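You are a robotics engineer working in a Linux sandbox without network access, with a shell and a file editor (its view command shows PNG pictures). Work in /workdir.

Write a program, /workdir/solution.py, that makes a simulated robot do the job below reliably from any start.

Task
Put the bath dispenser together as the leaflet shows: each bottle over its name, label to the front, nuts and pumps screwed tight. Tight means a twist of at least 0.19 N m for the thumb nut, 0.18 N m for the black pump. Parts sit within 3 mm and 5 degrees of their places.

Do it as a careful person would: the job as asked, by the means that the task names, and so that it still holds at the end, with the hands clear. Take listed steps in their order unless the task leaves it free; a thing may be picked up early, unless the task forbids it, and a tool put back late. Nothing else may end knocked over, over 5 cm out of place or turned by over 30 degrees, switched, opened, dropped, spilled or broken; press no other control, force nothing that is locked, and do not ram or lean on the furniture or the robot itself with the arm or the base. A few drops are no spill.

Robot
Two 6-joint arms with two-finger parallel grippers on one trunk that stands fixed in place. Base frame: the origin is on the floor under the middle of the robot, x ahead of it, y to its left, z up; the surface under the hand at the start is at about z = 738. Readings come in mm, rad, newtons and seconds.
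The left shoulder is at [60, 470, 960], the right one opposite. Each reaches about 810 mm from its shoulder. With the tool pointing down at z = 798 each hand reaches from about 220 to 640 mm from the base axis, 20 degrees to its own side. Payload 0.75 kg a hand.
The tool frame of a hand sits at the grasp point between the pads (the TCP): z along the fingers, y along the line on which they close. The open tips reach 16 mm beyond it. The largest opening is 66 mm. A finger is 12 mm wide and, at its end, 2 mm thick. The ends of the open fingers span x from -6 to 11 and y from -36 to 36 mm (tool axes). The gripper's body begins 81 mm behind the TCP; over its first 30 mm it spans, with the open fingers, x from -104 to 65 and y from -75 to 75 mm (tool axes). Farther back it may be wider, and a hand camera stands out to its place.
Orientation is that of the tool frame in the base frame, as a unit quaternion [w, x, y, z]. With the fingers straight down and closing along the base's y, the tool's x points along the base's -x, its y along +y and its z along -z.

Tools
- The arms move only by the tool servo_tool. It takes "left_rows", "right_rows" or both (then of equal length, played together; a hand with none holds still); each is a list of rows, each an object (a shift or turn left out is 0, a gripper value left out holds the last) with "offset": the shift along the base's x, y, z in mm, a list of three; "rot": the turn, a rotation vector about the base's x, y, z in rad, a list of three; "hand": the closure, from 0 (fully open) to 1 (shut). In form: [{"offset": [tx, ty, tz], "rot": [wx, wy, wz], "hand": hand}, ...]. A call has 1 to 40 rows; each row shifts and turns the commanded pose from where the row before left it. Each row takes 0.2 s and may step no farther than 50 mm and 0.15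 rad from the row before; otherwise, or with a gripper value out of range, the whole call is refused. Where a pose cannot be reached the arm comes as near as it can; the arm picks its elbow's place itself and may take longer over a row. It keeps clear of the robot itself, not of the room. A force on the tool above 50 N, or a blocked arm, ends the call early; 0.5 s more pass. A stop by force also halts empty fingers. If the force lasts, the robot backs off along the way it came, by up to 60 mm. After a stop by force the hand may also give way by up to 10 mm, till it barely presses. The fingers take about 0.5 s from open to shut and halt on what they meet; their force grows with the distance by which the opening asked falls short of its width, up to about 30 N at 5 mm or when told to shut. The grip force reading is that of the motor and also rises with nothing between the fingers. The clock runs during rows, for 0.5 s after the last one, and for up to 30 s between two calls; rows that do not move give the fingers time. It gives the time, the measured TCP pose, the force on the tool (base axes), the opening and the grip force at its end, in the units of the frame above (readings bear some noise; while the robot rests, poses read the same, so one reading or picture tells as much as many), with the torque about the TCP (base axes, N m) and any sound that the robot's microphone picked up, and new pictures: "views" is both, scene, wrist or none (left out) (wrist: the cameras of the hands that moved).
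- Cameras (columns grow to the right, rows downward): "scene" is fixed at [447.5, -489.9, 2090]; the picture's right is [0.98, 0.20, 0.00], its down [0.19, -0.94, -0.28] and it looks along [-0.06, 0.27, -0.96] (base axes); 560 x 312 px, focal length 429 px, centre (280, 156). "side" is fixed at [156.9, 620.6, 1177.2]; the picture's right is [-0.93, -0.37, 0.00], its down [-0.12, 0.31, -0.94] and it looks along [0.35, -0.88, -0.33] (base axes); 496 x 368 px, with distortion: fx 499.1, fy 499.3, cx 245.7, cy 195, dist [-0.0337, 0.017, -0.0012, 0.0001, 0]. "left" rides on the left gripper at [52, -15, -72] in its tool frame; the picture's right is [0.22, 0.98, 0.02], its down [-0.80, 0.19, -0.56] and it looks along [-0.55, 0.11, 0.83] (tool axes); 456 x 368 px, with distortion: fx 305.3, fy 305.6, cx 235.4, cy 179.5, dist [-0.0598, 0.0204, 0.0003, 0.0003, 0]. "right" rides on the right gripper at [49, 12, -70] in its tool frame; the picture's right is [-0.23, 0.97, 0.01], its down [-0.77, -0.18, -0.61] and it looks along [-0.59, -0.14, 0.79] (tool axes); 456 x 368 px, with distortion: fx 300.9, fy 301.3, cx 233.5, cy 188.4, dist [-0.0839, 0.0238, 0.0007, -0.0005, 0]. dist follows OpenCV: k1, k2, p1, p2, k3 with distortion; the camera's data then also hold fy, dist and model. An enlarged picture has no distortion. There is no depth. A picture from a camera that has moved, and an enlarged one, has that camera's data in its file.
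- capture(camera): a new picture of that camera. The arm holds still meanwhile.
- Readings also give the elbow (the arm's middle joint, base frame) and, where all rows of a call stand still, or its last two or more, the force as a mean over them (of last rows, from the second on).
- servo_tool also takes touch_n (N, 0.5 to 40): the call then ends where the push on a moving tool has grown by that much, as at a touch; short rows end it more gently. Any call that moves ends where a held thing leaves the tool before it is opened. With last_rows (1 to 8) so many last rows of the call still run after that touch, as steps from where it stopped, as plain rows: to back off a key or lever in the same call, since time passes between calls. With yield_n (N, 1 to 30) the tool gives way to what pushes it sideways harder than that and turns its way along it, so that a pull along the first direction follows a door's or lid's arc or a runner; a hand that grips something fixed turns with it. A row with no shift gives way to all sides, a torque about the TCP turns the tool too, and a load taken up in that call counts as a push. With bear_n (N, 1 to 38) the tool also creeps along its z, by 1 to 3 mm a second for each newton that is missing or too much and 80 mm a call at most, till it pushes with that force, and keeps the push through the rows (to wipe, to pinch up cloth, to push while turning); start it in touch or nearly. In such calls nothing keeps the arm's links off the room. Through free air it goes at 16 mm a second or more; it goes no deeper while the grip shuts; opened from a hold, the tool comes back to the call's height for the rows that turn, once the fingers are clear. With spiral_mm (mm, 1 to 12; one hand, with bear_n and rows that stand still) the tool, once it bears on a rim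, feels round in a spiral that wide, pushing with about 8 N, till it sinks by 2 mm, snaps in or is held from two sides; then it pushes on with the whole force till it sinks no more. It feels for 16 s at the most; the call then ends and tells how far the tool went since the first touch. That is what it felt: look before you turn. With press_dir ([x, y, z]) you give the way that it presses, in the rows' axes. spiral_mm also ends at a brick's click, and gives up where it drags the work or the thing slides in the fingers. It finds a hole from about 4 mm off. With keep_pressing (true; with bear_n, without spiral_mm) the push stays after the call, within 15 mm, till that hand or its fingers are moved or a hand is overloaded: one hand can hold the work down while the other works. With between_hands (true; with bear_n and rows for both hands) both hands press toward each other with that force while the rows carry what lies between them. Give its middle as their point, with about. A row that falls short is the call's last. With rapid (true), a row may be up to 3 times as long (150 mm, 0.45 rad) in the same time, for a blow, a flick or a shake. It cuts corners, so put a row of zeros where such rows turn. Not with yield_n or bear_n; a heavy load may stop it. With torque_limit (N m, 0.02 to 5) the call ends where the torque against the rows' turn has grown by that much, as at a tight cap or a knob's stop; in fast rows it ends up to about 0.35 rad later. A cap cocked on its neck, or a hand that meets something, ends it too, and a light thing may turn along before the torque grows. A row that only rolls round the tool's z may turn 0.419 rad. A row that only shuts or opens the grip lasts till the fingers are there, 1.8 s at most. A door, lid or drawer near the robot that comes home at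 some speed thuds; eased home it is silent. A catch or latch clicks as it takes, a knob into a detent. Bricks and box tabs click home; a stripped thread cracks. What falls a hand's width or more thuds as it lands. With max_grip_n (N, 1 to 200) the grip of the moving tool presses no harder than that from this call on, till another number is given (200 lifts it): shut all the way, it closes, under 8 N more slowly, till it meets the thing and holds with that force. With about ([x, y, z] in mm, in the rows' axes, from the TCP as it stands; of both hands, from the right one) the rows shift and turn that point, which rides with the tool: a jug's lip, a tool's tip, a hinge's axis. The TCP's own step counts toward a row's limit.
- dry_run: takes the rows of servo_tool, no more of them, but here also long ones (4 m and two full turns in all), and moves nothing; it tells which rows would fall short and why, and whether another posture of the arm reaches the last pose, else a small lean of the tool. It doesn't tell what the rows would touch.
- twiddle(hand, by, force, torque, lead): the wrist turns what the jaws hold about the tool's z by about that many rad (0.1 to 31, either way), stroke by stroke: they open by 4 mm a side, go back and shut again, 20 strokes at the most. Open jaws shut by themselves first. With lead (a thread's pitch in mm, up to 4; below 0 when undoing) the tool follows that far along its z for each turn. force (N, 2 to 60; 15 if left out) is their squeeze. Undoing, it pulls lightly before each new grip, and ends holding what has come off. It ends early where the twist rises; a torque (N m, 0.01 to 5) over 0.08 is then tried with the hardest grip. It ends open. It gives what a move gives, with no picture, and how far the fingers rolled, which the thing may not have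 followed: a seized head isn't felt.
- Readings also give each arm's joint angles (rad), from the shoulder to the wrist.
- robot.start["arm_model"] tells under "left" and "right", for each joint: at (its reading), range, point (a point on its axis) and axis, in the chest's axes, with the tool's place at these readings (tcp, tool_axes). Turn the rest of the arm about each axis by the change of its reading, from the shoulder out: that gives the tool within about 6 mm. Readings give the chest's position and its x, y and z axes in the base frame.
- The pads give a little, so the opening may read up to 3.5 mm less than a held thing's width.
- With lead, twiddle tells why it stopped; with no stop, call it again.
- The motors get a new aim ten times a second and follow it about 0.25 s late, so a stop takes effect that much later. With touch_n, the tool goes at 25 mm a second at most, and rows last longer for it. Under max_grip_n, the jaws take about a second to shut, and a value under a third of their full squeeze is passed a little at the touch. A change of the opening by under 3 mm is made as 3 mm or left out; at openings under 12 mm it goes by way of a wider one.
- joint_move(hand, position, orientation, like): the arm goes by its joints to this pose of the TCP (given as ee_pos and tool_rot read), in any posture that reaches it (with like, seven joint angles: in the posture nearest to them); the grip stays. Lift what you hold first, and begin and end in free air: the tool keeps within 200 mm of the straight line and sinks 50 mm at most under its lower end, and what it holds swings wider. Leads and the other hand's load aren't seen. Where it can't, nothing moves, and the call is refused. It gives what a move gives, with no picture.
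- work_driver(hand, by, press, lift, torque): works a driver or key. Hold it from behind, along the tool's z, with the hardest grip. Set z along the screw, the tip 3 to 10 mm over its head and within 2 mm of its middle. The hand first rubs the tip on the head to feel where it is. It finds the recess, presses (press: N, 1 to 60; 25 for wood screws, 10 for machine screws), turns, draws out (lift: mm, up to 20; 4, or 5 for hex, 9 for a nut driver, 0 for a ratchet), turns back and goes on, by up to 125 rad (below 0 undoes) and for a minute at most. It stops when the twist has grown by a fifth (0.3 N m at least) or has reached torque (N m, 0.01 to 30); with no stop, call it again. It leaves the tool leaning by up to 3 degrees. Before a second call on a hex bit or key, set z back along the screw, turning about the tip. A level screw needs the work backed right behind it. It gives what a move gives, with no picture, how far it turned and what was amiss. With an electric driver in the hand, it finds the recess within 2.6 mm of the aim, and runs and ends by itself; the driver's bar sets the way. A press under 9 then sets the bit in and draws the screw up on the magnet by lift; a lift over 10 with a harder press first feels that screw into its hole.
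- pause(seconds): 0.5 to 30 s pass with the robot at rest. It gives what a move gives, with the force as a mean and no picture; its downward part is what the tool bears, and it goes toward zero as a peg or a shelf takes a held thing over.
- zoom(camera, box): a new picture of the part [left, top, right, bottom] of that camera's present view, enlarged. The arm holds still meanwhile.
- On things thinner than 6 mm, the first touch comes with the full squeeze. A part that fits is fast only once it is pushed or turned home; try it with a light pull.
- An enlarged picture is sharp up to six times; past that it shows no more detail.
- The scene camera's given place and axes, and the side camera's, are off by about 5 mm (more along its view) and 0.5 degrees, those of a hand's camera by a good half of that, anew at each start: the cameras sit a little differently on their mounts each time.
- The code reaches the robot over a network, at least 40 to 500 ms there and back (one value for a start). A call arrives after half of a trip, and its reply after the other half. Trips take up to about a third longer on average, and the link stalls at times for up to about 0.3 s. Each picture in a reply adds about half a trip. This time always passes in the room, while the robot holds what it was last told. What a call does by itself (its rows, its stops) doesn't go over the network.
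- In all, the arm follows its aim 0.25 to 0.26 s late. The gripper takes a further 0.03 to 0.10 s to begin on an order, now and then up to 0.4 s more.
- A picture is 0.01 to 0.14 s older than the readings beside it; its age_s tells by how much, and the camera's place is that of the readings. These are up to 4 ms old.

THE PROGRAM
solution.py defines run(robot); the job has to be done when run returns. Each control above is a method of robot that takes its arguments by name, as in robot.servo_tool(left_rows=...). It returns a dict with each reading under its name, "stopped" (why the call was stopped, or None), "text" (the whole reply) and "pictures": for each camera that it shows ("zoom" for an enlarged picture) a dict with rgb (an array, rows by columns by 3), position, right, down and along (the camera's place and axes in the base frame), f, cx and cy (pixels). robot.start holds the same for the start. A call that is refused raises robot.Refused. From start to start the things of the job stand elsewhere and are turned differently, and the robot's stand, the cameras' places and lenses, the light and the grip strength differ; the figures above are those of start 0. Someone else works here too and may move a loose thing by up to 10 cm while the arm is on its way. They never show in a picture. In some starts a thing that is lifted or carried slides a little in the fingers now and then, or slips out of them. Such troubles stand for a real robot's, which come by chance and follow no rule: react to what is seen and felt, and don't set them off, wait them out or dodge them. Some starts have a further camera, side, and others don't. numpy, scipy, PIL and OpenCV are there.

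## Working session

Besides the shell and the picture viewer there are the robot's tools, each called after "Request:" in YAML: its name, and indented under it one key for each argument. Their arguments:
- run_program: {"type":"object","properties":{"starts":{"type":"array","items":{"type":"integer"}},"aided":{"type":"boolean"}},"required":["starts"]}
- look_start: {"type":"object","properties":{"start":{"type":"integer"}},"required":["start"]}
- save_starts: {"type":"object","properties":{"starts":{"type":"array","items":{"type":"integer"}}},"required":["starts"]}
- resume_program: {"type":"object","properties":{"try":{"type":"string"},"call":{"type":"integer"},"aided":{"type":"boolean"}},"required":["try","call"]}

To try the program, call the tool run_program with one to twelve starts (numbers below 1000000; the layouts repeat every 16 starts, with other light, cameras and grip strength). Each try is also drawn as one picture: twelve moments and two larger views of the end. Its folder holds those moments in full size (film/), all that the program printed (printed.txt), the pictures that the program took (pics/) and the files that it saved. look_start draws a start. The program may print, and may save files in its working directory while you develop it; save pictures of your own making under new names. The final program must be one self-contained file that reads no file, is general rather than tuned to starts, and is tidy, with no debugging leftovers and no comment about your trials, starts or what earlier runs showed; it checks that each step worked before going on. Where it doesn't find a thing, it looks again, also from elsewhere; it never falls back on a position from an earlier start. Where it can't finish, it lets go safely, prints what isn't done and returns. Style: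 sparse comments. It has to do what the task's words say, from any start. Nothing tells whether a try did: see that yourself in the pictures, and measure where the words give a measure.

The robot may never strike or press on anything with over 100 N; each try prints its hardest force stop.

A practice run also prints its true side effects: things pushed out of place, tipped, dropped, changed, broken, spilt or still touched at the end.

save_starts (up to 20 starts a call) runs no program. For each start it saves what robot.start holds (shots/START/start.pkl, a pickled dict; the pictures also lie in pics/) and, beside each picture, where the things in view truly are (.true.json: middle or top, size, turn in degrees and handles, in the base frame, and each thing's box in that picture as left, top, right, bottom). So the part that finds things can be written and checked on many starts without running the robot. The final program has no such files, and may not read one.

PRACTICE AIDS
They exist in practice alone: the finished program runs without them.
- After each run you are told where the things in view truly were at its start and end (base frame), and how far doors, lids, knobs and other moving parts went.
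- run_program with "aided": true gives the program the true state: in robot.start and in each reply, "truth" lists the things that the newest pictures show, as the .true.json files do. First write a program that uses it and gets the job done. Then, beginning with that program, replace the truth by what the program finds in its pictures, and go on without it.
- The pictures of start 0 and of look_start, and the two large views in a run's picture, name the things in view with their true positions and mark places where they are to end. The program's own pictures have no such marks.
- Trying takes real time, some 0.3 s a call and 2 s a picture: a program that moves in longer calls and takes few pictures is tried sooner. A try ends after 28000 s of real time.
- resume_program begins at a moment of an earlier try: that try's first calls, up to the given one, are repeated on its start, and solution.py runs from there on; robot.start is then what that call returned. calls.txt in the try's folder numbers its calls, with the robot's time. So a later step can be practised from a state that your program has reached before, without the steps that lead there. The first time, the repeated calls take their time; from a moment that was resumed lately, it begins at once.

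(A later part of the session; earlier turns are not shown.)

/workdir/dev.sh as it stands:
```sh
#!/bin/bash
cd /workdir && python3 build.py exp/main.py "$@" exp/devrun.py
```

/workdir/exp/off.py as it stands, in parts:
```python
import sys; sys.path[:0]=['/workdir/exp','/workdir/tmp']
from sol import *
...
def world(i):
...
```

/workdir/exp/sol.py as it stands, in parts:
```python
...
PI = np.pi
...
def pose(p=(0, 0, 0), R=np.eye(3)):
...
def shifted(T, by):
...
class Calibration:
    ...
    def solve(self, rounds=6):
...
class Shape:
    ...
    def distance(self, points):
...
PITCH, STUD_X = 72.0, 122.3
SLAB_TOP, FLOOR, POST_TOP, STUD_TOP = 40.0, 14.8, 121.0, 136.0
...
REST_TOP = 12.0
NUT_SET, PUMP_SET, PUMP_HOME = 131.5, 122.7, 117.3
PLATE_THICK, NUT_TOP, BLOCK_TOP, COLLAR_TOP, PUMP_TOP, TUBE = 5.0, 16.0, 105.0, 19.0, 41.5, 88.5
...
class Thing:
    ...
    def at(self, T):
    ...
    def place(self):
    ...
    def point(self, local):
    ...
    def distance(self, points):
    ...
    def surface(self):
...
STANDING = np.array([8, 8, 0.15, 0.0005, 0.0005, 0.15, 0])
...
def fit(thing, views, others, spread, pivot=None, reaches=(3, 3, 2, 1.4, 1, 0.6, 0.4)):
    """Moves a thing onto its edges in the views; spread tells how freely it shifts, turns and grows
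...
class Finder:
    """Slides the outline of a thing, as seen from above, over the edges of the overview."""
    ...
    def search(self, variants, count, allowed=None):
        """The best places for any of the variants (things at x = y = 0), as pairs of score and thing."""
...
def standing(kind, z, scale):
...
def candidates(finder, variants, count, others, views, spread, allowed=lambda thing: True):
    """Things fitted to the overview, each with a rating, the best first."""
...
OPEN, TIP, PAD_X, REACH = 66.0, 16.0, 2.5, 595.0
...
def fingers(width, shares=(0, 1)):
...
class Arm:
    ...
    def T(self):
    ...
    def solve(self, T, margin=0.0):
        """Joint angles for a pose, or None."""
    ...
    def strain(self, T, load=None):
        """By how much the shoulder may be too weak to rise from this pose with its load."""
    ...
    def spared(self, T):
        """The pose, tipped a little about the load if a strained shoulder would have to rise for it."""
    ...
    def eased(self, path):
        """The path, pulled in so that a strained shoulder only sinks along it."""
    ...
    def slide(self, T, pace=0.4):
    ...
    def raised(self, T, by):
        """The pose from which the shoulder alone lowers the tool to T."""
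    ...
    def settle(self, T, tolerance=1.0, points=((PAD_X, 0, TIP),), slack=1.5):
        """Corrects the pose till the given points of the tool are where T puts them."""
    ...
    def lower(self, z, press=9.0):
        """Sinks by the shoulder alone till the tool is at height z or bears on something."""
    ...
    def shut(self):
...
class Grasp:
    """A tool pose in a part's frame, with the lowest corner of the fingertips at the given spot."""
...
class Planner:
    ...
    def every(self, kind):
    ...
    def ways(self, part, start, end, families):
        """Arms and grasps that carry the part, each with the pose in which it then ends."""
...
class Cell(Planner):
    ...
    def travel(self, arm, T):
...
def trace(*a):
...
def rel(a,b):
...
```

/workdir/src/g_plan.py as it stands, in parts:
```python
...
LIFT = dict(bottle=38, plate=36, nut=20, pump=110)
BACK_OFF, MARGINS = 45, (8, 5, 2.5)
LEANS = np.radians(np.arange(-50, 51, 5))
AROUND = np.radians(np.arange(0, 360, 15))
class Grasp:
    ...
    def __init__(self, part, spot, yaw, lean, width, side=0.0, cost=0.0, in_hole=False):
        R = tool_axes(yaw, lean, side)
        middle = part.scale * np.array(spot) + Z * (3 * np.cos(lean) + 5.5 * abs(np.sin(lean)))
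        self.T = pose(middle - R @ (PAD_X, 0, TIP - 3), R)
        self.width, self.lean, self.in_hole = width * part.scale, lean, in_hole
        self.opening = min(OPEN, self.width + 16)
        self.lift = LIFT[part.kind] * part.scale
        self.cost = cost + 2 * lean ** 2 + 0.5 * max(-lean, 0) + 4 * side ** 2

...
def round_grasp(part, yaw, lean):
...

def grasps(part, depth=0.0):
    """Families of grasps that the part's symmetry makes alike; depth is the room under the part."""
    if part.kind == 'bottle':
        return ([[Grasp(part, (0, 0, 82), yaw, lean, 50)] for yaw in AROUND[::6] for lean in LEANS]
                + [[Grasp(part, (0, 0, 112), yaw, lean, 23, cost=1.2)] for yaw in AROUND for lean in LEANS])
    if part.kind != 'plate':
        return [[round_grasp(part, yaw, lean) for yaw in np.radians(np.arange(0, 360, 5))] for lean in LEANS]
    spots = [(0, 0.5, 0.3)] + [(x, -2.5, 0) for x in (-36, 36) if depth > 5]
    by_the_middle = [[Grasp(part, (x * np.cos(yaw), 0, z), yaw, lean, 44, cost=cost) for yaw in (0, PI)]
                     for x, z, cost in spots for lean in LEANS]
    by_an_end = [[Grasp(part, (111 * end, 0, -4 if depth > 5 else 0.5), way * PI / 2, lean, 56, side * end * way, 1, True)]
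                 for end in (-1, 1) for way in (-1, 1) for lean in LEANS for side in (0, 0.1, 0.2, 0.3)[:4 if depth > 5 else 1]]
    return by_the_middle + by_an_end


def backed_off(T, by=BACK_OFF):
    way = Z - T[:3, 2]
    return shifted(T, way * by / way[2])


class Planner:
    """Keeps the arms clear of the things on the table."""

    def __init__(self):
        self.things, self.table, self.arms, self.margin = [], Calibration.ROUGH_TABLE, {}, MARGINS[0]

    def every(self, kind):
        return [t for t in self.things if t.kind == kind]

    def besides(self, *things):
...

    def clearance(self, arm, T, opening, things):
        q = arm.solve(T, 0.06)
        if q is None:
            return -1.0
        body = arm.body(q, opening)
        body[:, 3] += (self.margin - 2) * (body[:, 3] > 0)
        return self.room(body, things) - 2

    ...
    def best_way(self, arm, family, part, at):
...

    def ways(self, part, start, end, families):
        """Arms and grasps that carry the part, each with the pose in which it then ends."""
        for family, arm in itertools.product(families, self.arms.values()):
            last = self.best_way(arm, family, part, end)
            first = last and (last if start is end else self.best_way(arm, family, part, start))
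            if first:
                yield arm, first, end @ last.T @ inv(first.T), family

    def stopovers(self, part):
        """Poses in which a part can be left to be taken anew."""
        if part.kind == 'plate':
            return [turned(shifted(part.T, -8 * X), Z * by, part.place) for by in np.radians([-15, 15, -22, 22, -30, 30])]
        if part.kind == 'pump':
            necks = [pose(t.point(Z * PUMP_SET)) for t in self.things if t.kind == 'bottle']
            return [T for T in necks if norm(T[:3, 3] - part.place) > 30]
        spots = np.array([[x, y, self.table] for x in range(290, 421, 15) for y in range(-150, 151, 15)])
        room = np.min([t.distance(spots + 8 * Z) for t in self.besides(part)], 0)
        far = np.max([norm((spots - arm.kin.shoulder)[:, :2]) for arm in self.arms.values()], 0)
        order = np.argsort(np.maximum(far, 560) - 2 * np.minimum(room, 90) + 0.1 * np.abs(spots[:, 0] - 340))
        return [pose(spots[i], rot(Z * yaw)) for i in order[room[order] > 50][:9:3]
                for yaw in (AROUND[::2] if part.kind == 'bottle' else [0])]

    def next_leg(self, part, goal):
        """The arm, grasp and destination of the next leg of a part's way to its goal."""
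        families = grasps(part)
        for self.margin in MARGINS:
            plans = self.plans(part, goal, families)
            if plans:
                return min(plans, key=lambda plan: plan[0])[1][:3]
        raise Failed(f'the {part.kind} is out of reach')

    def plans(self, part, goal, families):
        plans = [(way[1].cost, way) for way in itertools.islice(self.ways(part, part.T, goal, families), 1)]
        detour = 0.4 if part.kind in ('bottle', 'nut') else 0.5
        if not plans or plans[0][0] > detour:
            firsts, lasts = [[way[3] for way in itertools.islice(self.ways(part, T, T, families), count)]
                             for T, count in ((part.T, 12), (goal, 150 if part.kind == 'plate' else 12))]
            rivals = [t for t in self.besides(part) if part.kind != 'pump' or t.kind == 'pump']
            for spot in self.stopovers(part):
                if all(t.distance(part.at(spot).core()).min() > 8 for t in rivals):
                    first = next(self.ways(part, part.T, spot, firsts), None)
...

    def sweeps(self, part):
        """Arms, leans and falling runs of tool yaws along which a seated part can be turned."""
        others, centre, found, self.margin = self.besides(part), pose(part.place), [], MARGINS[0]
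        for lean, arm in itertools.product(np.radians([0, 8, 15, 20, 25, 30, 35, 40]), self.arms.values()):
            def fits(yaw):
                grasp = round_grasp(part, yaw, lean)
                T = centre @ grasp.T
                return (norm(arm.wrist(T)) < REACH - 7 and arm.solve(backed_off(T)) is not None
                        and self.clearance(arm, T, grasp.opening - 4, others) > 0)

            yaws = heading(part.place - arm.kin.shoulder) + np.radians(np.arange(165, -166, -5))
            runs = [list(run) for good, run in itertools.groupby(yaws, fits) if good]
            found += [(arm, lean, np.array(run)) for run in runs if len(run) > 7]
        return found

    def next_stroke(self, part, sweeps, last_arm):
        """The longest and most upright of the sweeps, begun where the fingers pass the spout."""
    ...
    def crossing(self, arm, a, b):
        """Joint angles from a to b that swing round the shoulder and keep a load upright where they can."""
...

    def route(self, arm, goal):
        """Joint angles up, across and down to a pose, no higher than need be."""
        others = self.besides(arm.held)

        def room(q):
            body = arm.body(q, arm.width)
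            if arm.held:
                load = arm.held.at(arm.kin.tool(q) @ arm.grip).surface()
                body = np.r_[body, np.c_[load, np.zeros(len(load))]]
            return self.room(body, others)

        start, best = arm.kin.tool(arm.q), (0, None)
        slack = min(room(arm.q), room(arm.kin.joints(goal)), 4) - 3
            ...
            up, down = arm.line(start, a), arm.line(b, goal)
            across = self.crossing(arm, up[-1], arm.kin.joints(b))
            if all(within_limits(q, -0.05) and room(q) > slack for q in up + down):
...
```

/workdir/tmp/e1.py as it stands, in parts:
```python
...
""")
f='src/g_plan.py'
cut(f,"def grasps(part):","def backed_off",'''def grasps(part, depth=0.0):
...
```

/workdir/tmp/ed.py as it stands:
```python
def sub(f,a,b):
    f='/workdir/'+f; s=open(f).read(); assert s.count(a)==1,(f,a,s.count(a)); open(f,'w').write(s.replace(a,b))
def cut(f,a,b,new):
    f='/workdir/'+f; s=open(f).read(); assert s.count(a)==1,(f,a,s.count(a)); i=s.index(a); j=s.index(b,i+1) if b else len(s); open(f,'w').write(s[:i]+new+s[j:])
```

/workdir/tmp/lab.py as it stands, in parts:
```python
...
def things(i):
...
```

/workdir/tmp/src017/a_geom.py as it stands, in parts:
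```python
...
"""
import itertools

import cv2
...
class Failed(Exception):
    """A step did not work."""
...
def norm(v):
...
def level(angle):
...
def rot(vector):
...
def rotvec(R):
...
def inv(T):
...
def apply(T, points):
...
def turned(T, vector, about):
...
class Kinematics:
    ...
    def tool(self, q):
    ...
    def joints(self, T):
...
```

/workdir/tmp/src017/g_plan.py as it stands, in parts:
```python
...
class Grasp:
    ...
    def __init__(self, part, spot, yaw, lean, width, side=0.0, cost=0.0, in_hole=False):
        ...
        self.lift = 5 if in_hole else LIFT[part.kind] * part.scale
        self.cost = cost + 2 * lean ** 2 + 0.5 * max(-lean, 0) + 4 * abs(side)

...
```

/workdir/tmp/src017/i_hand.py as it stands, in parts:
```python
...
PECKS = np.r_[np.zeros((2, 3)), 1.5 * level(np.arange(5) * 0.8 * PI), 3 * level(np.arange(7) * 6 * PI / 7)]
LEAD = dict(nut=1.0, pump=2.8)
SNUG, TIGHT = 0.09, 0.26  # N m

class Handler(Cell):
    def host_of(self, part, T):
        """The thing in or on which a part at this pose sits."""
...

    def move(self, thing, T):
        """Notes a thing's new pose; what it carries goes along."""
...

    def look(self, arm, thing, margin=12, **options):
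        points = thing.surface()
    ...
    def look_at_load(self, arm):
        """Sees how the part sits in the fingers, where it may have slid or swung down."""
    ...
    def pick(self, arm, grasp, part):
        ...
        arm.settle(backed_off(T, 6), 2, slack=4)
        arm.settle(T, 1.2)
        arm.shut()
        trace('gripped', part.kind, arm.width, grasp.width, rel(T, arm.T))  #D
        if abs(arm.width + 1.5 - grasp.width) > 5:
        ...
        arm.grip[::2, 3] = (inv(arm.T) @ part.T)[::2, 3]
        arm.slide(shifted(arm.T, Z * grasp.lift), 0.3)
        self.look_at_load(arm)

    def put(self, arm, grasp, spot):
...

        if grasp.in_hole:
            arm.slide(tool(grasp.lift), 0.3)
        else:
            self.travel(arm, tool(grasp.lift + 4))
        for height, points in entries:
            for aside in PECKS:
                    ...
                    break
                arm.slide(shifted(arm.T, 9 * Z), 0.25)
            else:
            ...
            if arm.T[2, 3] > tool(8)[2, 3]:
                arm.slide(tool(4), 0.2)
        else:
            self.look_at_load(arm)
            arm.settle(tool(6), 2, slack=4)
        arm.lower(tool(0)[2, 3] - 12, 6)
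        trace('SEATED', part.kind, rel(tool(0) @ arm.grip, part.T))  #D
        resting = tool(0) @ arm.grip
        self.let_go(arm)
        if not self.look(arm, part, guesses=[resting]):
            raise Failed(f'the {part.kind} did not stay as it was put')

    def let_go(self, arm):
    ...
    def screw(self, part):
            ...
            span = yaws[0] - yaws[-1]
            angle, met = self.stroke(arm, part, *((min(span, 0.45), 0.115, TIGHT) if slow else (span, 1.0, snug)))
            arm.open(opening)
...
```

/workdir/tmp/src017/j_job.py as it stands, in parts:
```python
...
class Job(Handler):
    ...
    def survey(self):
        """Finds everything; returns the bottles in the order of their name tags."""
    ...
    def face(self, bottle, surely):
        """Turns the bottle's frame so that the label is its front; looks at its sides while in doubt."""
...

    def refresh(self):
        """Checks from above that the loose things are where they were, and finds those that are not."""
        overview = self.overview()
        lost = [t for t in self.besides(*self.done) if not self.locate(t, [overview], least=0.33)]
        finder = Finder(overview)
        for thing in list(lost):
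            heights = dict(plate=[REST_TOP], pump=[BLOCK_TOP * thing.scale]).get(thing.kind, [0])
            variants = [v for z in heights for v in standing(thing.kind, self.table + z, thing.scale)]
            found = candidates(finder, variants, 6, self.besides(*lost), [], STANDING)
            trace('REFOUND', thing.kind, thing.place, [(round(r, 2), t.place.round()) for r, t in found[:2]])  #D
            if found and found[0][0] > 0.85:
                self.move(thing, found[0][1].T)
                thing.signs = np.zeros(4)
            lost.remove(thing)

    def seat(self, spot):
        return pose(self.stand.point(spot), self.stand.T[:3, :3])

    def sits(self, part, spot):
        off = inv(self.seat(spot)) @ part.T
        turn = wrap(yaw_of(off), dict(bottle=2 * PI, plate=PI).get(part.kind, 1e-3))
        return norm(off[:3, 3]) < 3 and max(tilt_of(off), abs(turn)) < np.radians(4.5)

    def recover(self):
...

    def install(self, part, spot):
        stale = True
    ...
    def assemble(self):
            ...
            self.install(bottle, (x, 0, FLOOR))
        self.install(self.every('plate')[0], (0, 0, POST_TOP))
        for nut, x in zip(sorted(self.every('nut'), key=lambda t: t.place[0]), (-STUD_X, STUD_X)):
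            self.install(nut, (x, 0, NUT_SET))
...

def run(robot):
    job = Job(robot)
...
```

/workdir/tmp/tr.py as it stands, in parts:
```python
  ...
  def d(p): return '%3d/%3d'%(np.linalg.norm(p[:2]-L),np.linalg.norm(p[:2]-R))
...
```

```bash
cd /workdir && cat > tmp/pl5.py <<'E'
import sys; sys.path[:0]=['/workdir/exp']
from off import *
for i in list(range(16))+[20,22,27]:
    P=world(i); p=P.every('plate')[0]; S=P.every('stand')[0]
    for b,x in zip(P.every('bottle'),(72,0,-72)): b.T=pose(S.point((x,0,FLOOR)),S.T[:3,:3])
    P.table-=3; goal=pose(S.point((0,0,POST_TOP)),S.T[:3,:3]); s=''
    for x,z in (0,.5),(-36,-2.5),(-36,-6),(-108,-9),(-120,-9):
        fam=[[Grasp(p,(x*np.cos(yaw),0,z),yaw,lean,44) for yaw in (0,PI)] for lean in np.radians(np.arange(-20,59,5))]
        W=list(P.ways(p,p.T,goal,fam))
        for a in P.arms.values():
            L=[(round(np.degrees(g.lean)),a.strain(shifted(p.T@g.T,Z*30),p)) for b,g,_,_ in W if b is a]
            if L: s+=' | %d/%d %s %d..%d(%d) %.1f'%(x,z,a.name[0],L[0][0],L[-1][0],len(L),min(l[1] for l in L))
    print(i,s.replace(' 0.0',''))
E
python3 tmp/pl5.py
```

```text
0  | 0/0 r -20..35(5) | -36/-2 r 10..30(5) | -36/-6 r 10..25(4)
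1  | -36/-2 r 30..40(3) | -36/-6 r 30..35(2) | -108/-9 r 5..35(7) | -120/-9 r 5..35(7)
2 
3  | -36/-2 r 30..40(3) | -36/-6 r 30..40(3) | -108/-9 r 10..45(8) | -120/-9 r 5..40(8)
4  | -120/-9 l 30..50(5)
5  | -36/-2 r 35..40(2) | -108/-9 r 10..50(9) | -120/-9 r 5..50(10)
6 
7 
8  | 0/0 r -20..35(12) | -36/-2 r -20..30(11) | -36/-6 r -20..30(11) | -108/-9 r -20..-15(2) | -120/-9 r -20..-20(1)
9  | 0/0 r -20..35(4) | -36/-2 r 10..35(6) | -36/-6 r 10..35(6) | -108/-9 r -10..-5(2)
10 
11  | -108/-9 r 20..35(2) | -120/-9 r 10..40(7)
12  | 0/0 r -20..40(10) | -36/-2 r -20..40(9) | -36/-6 r -20..40(9) | -108/-9 r -15..15(7) | -120/-9 r -15..10(6)
13  | 0/0 r -15..-15(1) 0.1
14  | -36/-2 r 15..40(6) | -36/-6 r 15..40(5) | -108/-9 r -15..5(5) | -120/-9 r -20..0(5)
15 
20  | -120/-9 l 30..50(5)
22 
27  | -108/-9 r 20..35(2) | -120/-9 r 10..40(7)
```

```bash
cd /workdir && cat > tmp/e2.py <<'E'
import sys; sys.path[:0]=['tmp']
from ed import *
f='src/g_plan.py'
cut(f,"def grasps(part, depth=0.0):","def backed_off",'''def plate_grasps(plate, lean, raised):
    """By its sides near the middle, by its sides at one end, or with one finger in a hole."""
    spots = [(x, -5 if raised else 0.5, abs(x) / 120) for x in range(-36, 37, 18)]
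    spots += [(-120, -9, 3.2 * (0.9 - lean))] * (raised and lean > 0.5)
    sides, low = ((0, -0.12, 0.12), -5) if raised else ((0,), 0.5)
    return ([[Grasp(plate, (x * np.cos(yaw), 0, z), yaw, lean, 44, cost=cost) for yaw in (0, PI)] for x, z, cost in spots]
            + [[Grasp(plate, (x, 0, low), yaw, lean, 56, side, 2, True)]
               for x, yaw, side in itertools.product((-111, 111), (-PI / 2, PI / 2), sides)])


def grasps(part, raised=False):
    """Families of grasps that the part's symmetry makes alike."""
    if part.kind == 'bottle':
        return ([[Grasp(part, (0, 0, 82), yaw, lean, 50)] for yaw in AROUND[::6] for lean in LEANS]
                + [[Grasp(part, (0, 0, 112), yaw, lean, 23, cost=1.2)] for yaw in AROUND for lean in LEANS])
    if part.kind == 'plate':
        return [family for lean in LEANS.tolist() for family in plate_grasps(part, lean, bool(raised))]
    return [[round_grasp(part, yaw, lean) for yaw in np.radians(np.arange(0, 360, 5))] for lean in LEANS]


''')
sub(f,"4 * side ** 2","4 * abs(side)")
sub(f,"""BACK_OFF, MARGINS = 45, (8, 5, 2.5)
""","""BACK_OFF, MARGINS, TABLE_EDGE = 45, (8, 5, 2.5), 210
""")
sub(f,"""    def clearance(self, arm, T, opening, things):""","""    def room_with_load(self, arm, q):
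        body = arm.body(q, arm.width)
        if arm.held:
            load = arm.held.at(arm.kin.tool(q) @ arm.grip).surface()
            body = np.r_[body, np.c_[load, np.zeros(len(load))]]
        return self.room(body, self.besides(arm.held))

    def clearance(self, arm, T, opening, things):""")
sub(f,"""        body[:, 3] += (self.margin - 2)""","""        body[:, 2] = np.maximum(body[:, 2], self.table + 5)
        body[:, 3] += (self.margin - 2)""")
cut(f,"    def ways(self","    def sweeps",'''    def ways(self, part, start, end, families):
        """Arms and grasps that carry the part, the cheapest first, each with the pose in which it then ends."""
        def cost(family, arm):
            return family[0].cost + 3 * min(arm.strain(start @ grasp.T, part.at(start)) for grasp in family[:2])

        for family, arm in sorted(itertools.product(families, self.arms.values()), key=lambda pair: cost(*pair)):
            last = self.best_way(arm, family, part, end)
            first = last and (last if start is end else self.best_way(arm, family, part, start))
            if first:
                yield Way(cost(family, arm), arm, first, end @ last.T @ inv(first.T), family)

    def usable(self, part, T, families, count):
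        return [way.family for way in itertools.islice(self.ways(part, T, T, families), count)]

    def free_spots(self, part, T):
        """Places on the table, well apart and in reach of both arms, for the part as it is at x = y = 0."""
        spots = np.array([[x, y, 0] for x in range(275, 441, 15) for y in range(-210, 211, 15)])
        points = part.at(T).surface()
        points = (spots[:, None] + points[::len(points) // 30]).reshape(-1, 3)
        room = np.min([t.distance(points) for t in self.besides(part)] + [points[:, 0] - TABLE_EDGE], 0)
        room = room.reshape(len(spots), -1).min(1)
        far = np.max([norm((spots - arm.kin.shoulder)[:, :2]) for arm in self.arms.values()], 0)
        chosen = []
        for i in np.argsort(np.maximum(far, 560) - 2 * np.minimum(room, 70)):
            if room[i] > 28 and all(norm(spots[i] - other) > 60 for other in chosen):
                chosen.append(spots[i])
        return [shifted(T, spot) for spot in chosen[:5]]

    def stopovers(self, part):
        """Poses in which a part can be left to be taken anew, the best first."""
        if part.kind == 'pump':
            necks = [pose(t.point(Z * PUMP_SET)) for t in self.every('bottle')]
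            return [T for T in necks if all(norm(T[:3, 3] - t.place) > 30 for t in self.every('pump'))]
        spots = [self.free_spots(part, pose(Z * self.table, rot(Z * yaw)))
                 for yaw in AROUND[::dict(bottle=2, plate=1, nut=24)[part.kind]]]
        return [T for row in itertools.zip_longest(*spots) for T in row if T is not None]

    def next_leg(self, part, goal):
        """The next leg of a part's way to its goal, or with no goal to any stopover."""
        for self.margin in MARGINS:
            plans = self.plans(part, goal)
            if plans:
                return min(plans, key=lambda plan: plan[0])[1]
        raise Failed(f'the {part.kind} is out of reach')

    def plans(self, part, goal):
        families, plans, detour = grasps(part, part.place[2] > self.table + 9), [], 0.45
        if goal is not None:
            fitting = [family for family in families if not family[0].in_hole]
            plans = [(way.cost, way) for way in itertools.islice(self.ways(part, part.T, goal, fitting), 1)]
            if plans and plans[0][0] < detour:
                return plans
            lasts = self.usable(part, goal, [family for family in grasps(part) if not family[0].in_hole], 30)
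        firsts = self.usable(part, part.T, families, 20)
        for rank, spot in enumerate(self.stopovers(part)):
            first = next(self.ways(part, part.T, spot, firsts), None)
            last = first if goal is None else first and next(self.ways(part, first.end, goal, lasts), None)
            if last:
                turn = norm(rotvec(last.end @ inv(first.end))) + norm(rotvec(part.T @ inv(first.end)))
                plans.append((detour + 0.4 * first.cost + last.cost + 0.02 * turn + 0.002 * rank, first))
            if len(plans) > 24:
                break
        return plans

''')
sub(f,"""class Planner:""","""Way = collections.namedtuple('Way', 'cost arm grasp end family')


class Planner:""")
sub('src/a_geom.py',"import itertools\n","import collections\nimport itertools\n")
cut(f,"    def route(self","        start, best = ",'''    def haul(self, arm):
        """The shortest free shift over the table that brings a heavy load to where the shoulder can lift it."""
        best = arm.strain(arm.T), 0 * Z
        for aside in 0, -0.4, 0.4, -0.8, 0.8:
            for length in range(10, 240, 10):
                shift = -length * level(arm.q[0] + aside)
                T = shifted(arm.T, shift + 10 * Z)
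                if arm.solve(T, 0.06) is None or self.room_with_load(arm, arm.solve(T)) < 7:
                    break
                best = min(best, (arm.strain(T) + 0.001 * length, shift), key=lambda pair: pair[0])
        return best[1]

    def route(self, arm, goal):
        """Joint angles up, across and down to a pose, no higher than need be."""
        def room(q):
            return self.room_with_load(arm, q)

''')
sub(f,"across = self.crossing(arm, up[-1], arm.kin.joints(b))","across = arm.eased(self.crossing(arm, up[-1], arm.kin.joints(b)))")
f='src/i_hand.py'
sub(f,"""        arm.settle(T, 1.2)
        arm.shut()
""","""        if apply(T, fingers(0))[..., 2].min() < self.table + 1.5:
            arm.settle(arm.raised(T, 4), 1.2, slack=2.5)
            arm.lower(T[2, 3] - 5, 3)
        else:
            arm.settle(T, 1.2)
        arm.shut()
""")
sub(f,"""        arm.slide(shifted(arm.T, Z * grasp.lift), 0.3)
        self.look_at_load(arm)
""","""        if part.kind == 'bottle' and arm.strain(arm.T):
            trace('HAUL', arm.strain(arm.T), self.haul(arm))  #D
            arm.slide(shifted(arm.T, self.haul(arm) + 4 * Z), 0.3)
        arm.slide(shifted(arm.T, Z * grasp.lift), 0.3)
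        self.look_at_load(arm)
""")
sub(f,"""        if grasp.in_hole:
            arm.slide(tool(grasp.lift), 0.3)
        else:
            self.travel(arm, tool(grasp.lift + 4))
""","""        self.travel(arm, tool(grasp.lift + 4))
""")
sub(f,"arm.slide(shifted(arm.T, 9 * Z), 0.25)","arm.slide(arm.spared(shifted(arm.T, 9 * Z)), 0.25)")
sub(f,"arm.slide(tool(4), 0.2)","arm.slide(arm.spared(tool(4)), 0.2)")
sub(f,"arm.settle(tool(6), 2, slack=4)","arm.settle(arm.raised(tool(0), 14), 3, slack=4)")
sub(f,"""        resting = tool(0) @ arm.grip
        self.let_go(arm)
        if not self.look(arm, part, guesses=[resting]):
""","""        resting = host.T @ seat if host else pose(np.r_[part.place[:2], spot[2, 3]], spot[:3, :3])
        self.let_go(arm)
        as_held, part.T = part.T, resting
        if not self.look(arm, part, guesses=[as_held]):
""")
sub(f,"LEAD = dict(nut=1.0, pump=2.8)\n","LEAD, PACE = dict(nut=1.0, pump=2.8), dict(nut=1.0, pump=0.35)\n")
sub(f,"(span, 1.0, snug)","(span, PACE[part.kind], snug)")
cut(f,"    def move(self","    def look(self",'''    def riders(self, thing):
        loose = self.besides(thing, *[arm.held for arm in self.arms.values()])
        return [rider for t in loose if self.host_of(t, t.T) is thing for rider in [t] + self.riders(t)]

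    def locate(self, thing, views, spread=STANDING, guesses=(), pivot=None, least=0.42):
        """Corrects the pose of a thing and its riders; tells whether the views show it there or at one of the guesses."""
        best, riders = None, self.riders(thing)
        for T in [thing.T, *guesses]:
            trial = thing.at(T)
            others = self.besides(thing, *riders) + [t.at(T @ inv(thing.T) @ t.T) for t in riders]
            share, count = fit(trial, views, others, spread, pivot)
            trace('  fit', thing.kind, share, count, rel(thing.T, trial.T))  #D
            if count > 25 and share > least:
                least, best = share + 0.02, trial.T
        trace('locate', thing.kind, least - 0.02, 'LOST' if best is None else rel(thing.T, best))  #D
        if best is not None:
            for t in riders + [thing]:
                t.T = best @ inv(thing.T) @ t.T
        return best is not None

''')
f='src/j_job.py'
cut(f,"    def refresh(self","    def seat(self",'''    def refresh(self):
        """Checks from above that the loose things are where they were, and finds those that are not."""
        overview = self.overview()
        finder = Finder(overview)
        for host in self.every('stand') + self.every('block'):
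            if not self.locate(host, [overview]):
                variants = [host.at(pose(Z * host.place[2], rot(Z * by) @ host.T[:3, :3])) for by in np.arange(-0.6, 0.6, 0.025)]
                self.locate(host, [overview], guesses=[t.T for _, t in finder.search(variants, 4)], least=0.25)
        lost = [t for t in self.besides(*self.done) if t.kind in LIFT and not self.locate(t, [overview], least=0.33)]
        for thing in list(lost):
            heights = dict(plate=[0, REST_TOP], pump=[BLOCK_TOP * thing.scale]).get(thing.kind, [0])
            variants = [v for z in heights for v in standing(thing.kind, self.table + z, thing.scale)]
            found = candidates(finder, variants, 6, self.besides(*lost), [], STANDING)
            trace('REFOUND', thing.kind, thing.place, [(round(r, 2), t.place.round()) for r, t in found[:2]])  #D
            if found and found[0][0] > 0.85:
                thing.T, thing.signs = found[0][1].T, np.zeros(4)
            lost.remove(thing)

''')
sub(f,"""        return norm(off[:3, 3]) < 3 and""","""        height = off[2, 3] if part.kind not in LEAD else max(off[2, 3], min(off[2, 3] + 7, 0))
        return np.hypot(norm(off[:2, 3]), height) < 3 and""")
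cut(f,"    def install(self","def run(",'''    def bring(self, part, plan):
        """Carries a part till the plan has no further leg; after trouble it looks at everything anew."""
        stale = True
        for _ in range(8):
            try:
                if stale:
                    self.refresh()
                way = plan()
                if way is None:
                    return
                trace('LEG', part.kind, way.arm.name, 'lean', np.degrees(way.grasp.lean), 'w', way.grasp.width, apply(way.grasp.T, (PAD_X, 0, 13)), part.place, way.end[:3, 3], 'margin', self.margin)  #D
                self.pick(way.arm, way.grasp, part)
                self.put(way.arm, way.grasp, way.end)
                stale = False
            except Failed as trouble:
                print('Trying again:', trouble)
                trace('TROUBLE', trouble); spy(part.place, 100)  #D
                if 'slipped' in str(trouble): self.recover(); self.overview(); raise SystemError  #D
                self.recover()
                stale = True
        raise Failed(f'the {part.kind} could not be fitted')

    def install(self, part, spot):
        def plan():
            if part.kind == 'bottle':
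                self.face(part, self.sits(part, spot))
            if not self.sits(part, spot):
                return self.next_leg(part, self.seat(spot))
            if part.kind in LEAD:
                self.screw(part)

        self.bring(part, plan)
        self.done.append(part)

    def hemmed_in(self, nut, newcomer):
        self.margin = MARGINS[0]
        self.things.append(newcomer)
        free = self.usable(nut, nut.T, grasps(nut), 1)
        self.things.pop()
        return not free

    def assemble(self):
        for bottle, x in zip(self.survey(), (-PITCH, 0, PITCH)):
            self.install(bottle, (x, 0, FLOOR))
        plate = self.every('plate')[0]
        fitted = plate.at(self.seat(POST_TOP * Z))
        for nut in self.every('nut'):
            if self.hemmed_in(nut, fitted):
                self.bring(nut, lambda: self.next_leg(nut, None) if self.hemmed_in(nut, fitted) else None)
        self.install(plate, POST_TOP * Z)
        for nut, x in zip(sorted(self.every('nut'), key=lambda t: t.place[0]), (-STUD_X, STUD_X)):
            self.install(nut, (x, 0, NUT_SET))
        for pump, x in zip(sorted(self.every('pump'), key=lambda t: t.place[0]), (-PITCH, 0, PITCH)):
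            self.install(pump, (x, 0, FLOOR + PUMP_SET))


''')
E
python3 tmp/e2.py && python3 build.py - && cat > tmp/plan.py <<'E'
import sys; sys.path[:0]=['/workdir/exp']
from off import *
SEED=int(os.environ.get('SEED',0)); ONLY=os.environ.get('ONLY','bnp')
def bring(P,t,goal,out):
    s=t.kind[:2]+':'
    for leg in range(3):
        try: w=P.next_leg(t,goal); a,g,to=w.arm,w.grasp,w.end
        except Failed:
            s+='FAIL'; t.T=t.T if goal is None else goal; break
        s+='%s%d'%(a.name[0].upper(),round(np.degrees(g.lean)))+('n' if t.kind=='bottle' and g.width<30 else '')+('@%d'%abs(apply(g.T,(PAD_X,0,13))[0])+'h'*g.in_hole+'s'*int(abs(g.T[2,1])>.01) if t.kind=='plate' else '')+'!'*MARGINS.index(P.margin)
        try:
            a.q=a.kin.joints(t.T@g.T); a.held,a.grip,a.width=t,inv(g.T),g.width; a.rounding=0*Z
            h=P.haul(a) if t.kind=='bottle' and a.strain(a.T) else 0*Z
            a.q=a.kin.joints(shifted(t.T@g.T,Z*g.lift+h))
            if norm(h): s+='H%d'%norm(h)
            if a.strain(a.T)>.05: s+='S%.1f'%a.strain(a.T)
            P.route(a,shifted(to@g.T,Z*g.lift))
        except Failed: s+='NOROUTE'
        a.held=None; t.T=to
        if goal is None or norm(to[:3,3]-goal[:3,3])<1: break
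    out.append(s)
def screw(P,t,turns,out):
    sw=P.sweeps(t); a=None; tot=0; L=[]
    try:
        while tot<turns*2*PI and len(L)<40:
            a,l,ys=P.next_stroke(t,sw,a); d=min(ys[0]-ys[-1],turns*2*PI-tot+.01); tot+=d; t.T=t.T@pose(R=rot(-Z*d)); L.append((a.name[0].upper(),round(np.degrees(l))))
    except Failed: out[-1]+='STUCK'
    out[-1]+='(%d%s%d)'%(len(L),''.join(sorted({x[0] for x in L})),max([x[1] for x in L]+[0])); t.T=shifted(t.T,-5*Z)
for i in map(int,sys.argv[1:]):
    rng=np.random.default_rng(SEED*100+i)
    P=world(i); K=lambda k:[t for t in P.things if t.kind==k]; S=K('stand')[0]; out=[]; t0=time.time(); at=lambda *p: pose(S.point(p),S.T[:3,:3])
    if SEED:
        for t in P.things:
            if t.kind in('block','pump'): continue
            for _ in range(30):
                n=t.at(shifted(turned(t.T,Z*rng.uniform(-1,1)*(3 if t.kind=='bottle' else .15),t.place),np.r_[rng.uniform(-25,25,2),0]))
                if all(o.distance(n.surface()).min()>22 and n.distance(o.surface()).min()>22 for o in P.besides(t)): t.T=n.T; break
    for b,x in zip(sorted(K('bottle'),key=lambda t:t.name)[::-1] if not SEED else rng.permutation(K('bottle')),(-72,0,72)):
        if 'b' in ONLY: bring(P,b,at(x,0,FLOOR),out)
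        else: b.T=at(x,0,FLOOR)
    for t in K('nut'):
        if Job.hemmed_in(P,t,K('plate')[0].at(at(0,0,POST_TOP))): bring(P,t,None,out)
    bring(P,K('plate')[0],at(0,0,POST_TOP),out)
    if 'n' in ONLY:
        for t,x in zip(sorted(K('nut'),key=lambda t:t.place[0]),(-STUD_X,STUD_X)): bring(P,t,at(x,0,NUT_SET),out); screw(P,t,6,out)
    if 'p' in ONLY:
        for t,x in zip(sorted(K('pump'),key=lambda t:t.place[0]),(-72,0,72)): bring(P,t,at(x,0,FLOOR+PUMP_SET),out); screw(P,t,rng.uniform(1.7,2.7),out)
    print(i,*out,'%.0fs'%(time.time()-t0),flush=True)
E
tmp/par.sh tmp/plan.py
```

```text
0 bo:L35H60R5 bo:R0 bo:L0R0 pl:R10@35 nu:R15(18R20) nu:R5(7R0) pu:R10(6R8) pu:R0(3R0) pu:R0(3R0) 9s
1 bo:L50H60R20 bo:L0R0 bo:L0R0 pl:R30@36S0.1R5@0 nu:R30(22L25) nu:R5(7R0) pu:R30(9LR35) pu:R15(9R8) pu:R0(3R0) 24s
2 bo:L-40 bo:L20 bo:L25R0 pl:R45@110hS0.2R25@0 nu:R-5L10(18L20) nu:R20(7R0) pu:R30L35(8L40) pu:R30(8LR40) pu:R15(8R20) 30s
3 bo:R25 bo:L0R5 bo:L0R0 pl:R30@34 nu:R0L15(20L25) nu:R0(7R0) pu:R30(8LR35) pu:R15(6R20) pu:R0(4R0) 23s
4 bo:L15 bo:L-35 bo:L15R40 pl:L45@122 nu:R50L5(17L8) nu:R30(7R0) pu:R45(10LR40) pu:R30(10R35) pu:R20(9R20) 32s
5 bo:L45nH30R5 bo:L0R0 bo:L0R0 pl:R45@114R0@0 nu:R15(18L20) nu:R0(7R0) pu:R15(8R20) pu:R5(3R0) pu:R0(3R0) 13s
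6 bo:L0 bo:L50H10L15 bo:L0R15n pl:R40@105hsL20@0 nu:R0L0(7L0) nu:R45R10(18R15) pu:R40(3L0) pu:R40(9LR35) pu:R30(7R40) 43s
7 bo:L20n bo:L0R30 bo:L0R10 nu:R-25!! pl:L35@108hR25@17 nu:L15(20L20) nu:R-5(7R0) pu:R50(11L40) pu:R35(14LR40) pu:R20(8R20) 28s
8 bo:L10R5 bo:L50nH40R0 bo:L20R0 pl:R0@0 nu:R15(18R15) nu:R5(7R0) pu:R5(3R0) pu:R0(4R0) pu:R0(3R0) 11s
9 bo:L15R15 bo:L0R-5 bo:L45H60R0 pl:R20@38 nu:R25(22R35) nu:R15(7R0) pu:R25(9R40) pu:R10(3R0) pu:R0(3R0) 16s
10 bo:L10 bo:L-30 bo:L0R5 pl:L35@116hR20@0 nu:R5L0(7L0) nu:R25(7R0) pu:R35(8L35) pu:R25(6R40) pu:R10(4R0) 27s
11 bo:L40 bo:L45 bo:L0R0 pl:R35@118R20@0 nu:R15L15(22L20) nu:R30(7R0) pu:R40(9L40) pu:R25(7R40) pu:R10(6R15) 34s
12 bo:L0R0 bo:L15R0 bo:R50S0.7R0 nu:R20 pl:R10@0 nu:R0(7R0) nu:R0(7R0) pu:R0(3R0) pu:R0(4R0) pu:R0(3R0) 13s
13 bo:L-35H50L10 bo:L5R5 bo:L0R0 pl:R25@18S0.1 nu:R10L0(7L0) nu:R35(7R0) pu:R30(9LR30) pu:R15(8R20) pu:R0(3R0) 35s
14 bo:L0R15 bo:L50nH140R0 bo:R10 nu:R10 pl:R15@33 nu:R25(31R30) nu:R0(7R0) pu:R25(10R35) pu:R10(3R0) pu:R0(3R0) 13s
15 bo:L0 bo:L15 bo:L0R0 pl:L20@102hL20@0 nu:R5L0(7L0) nu:R0(7R0) pu:R25L20(7L8) pu:R25(10LR35) pu:R40(6R15) 24s
```

```bash
cd /workdir && cat > tmp/e3.py <<'E'
import sys; sys.path[:0]=['tmp']
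from ed import *
f='src/g_plan.py'
sub(f,"23, cost=1.2)","23, cost=3)")
sub(f,"[], 0.45\n","[], DETOUR[part.kind]\n")
sub(f,"BACK_OFF, MARGINS,","DETOUR = dict(bottle=0.5, plate=1.2, nut=0.5, pump=0.8)\nBACK_OFF, MARGINS,")
sub(f,"    def free_spots(",'''    def elbow_room(self, part):
        """The widest of the margins with which the part can be taken, or 0."""
        for self.margin in MARGINS:
            if self.usable(part, part.T, grasps(part), 1):
                return self.margin
        return 0

    def hemmed_in(self, part, other, T):
        """Whether the part would be harder to take with the other one at T."""
        now, before = self.elbow_room(part), other.T
        other.T = T
        later, other.T = self.elbow_room(part), before
        return later < now

    def free_spots(''')
f='src/j_job.py'
cut(f,"    def hemmed_in","    def assemble","")
cut(f,"        plate = self.every('plate')[0]","        for nut, x in","        self.install(self.every('plate')[0], (0, 0, POST_TOP))\n")
sub(f,"""        self.bring(part, plan)
        self.done""","""        for nut in self.every('nut') if part.kind not in LEAD else []:
            self.make_way(nut, part, spot)
        self.bring(part, plan)
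        self.done""")
sub(f,"    def install(self, part, spot):\n","""    def make_way(self, nut, part, spot):
        def plan():
            return self.next_leg(nut, None) if self.hemmed_in(nut, part, self.seat(spot)) else None

        if plan():
            self.bring(nut, plan)

    def install(self, part, spot):
""")
sub('tmp/plan.py',"""    for t in K('nut'):
        if Job.hemmed_in(P,t,K('plate')[0].at(at(0,0,POST_TOP))): bring(P,t,None,out)
""","")
sub('tmp/plan.py',"""    s=t.kind[:2]+':'
""","""    s=t.kind[:2]+':'
    for n in P.every('nut') if t.kind not in LEAD else []:
        if P.hemmed_in(n,t,goal): bring(P,n,None,out)
""")
E
python3 tmp/e3.py && python3 build.py - && ONLY=b tmp/par.sh tmp/plan.py; ./dev.sh
```

```text
0 bo:L35H60R5 bo:R0 bo:L0R0 pl:R10@35 9s
1 bo:L50H60R20 bo:L0R0 bo:L0R0 pl:R30@36S0.1 9s
2 bo:L-40 bo:L20 bo:L25R0 pl:R45@110hS0.2R25@0 13s
3 bo:R25 bo:L0R5 bo:L0R0 pl:R30@34 7s
4 bo:L15 bo:L15R20 bo:L15R10 pl:L45@122 8s
5 bo:L-25H59R5 bo:L0R0 bo:L0R0 pl:R45@114 12s
6 bo:L0 bo:L50H10L15 bo:L0R30 pl:R40@105hsL20@0 11s
7 bo:L0L35 bo:L-35 bo:L0R10 pl:L35@108hR25@17 16s
8 bo:L10R5 bo:L35H100R0 bo:L20R0 pl:R0@0 9s
9 bo:L15R15 bo:L0R-5 bo:L45H60R0 pl:R20@38 10s
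10 bo:L10 bo:L-30 bo:L0R0 pl:L35@116hR20@0 8s
11 bo:L40 bo:L35R20 bo:L0R0 pl:R40@118 12s
12 bo:L0R0 bo:L15R0 bo:R50S0.7R0 nu:R20 pl:R10@0 17s
13 bo:L-35H50L10 bo:L5R5 bo:L0R0 pl:R25@18S0.1 7s
14 bo:L0R15 bo:L50nH140R0 bo:R10 nu:R10 pl:R15@33 12s
15 bo:L0 bo:L15 bo:L0R0 pl:L20@102hL20@0 6s
```

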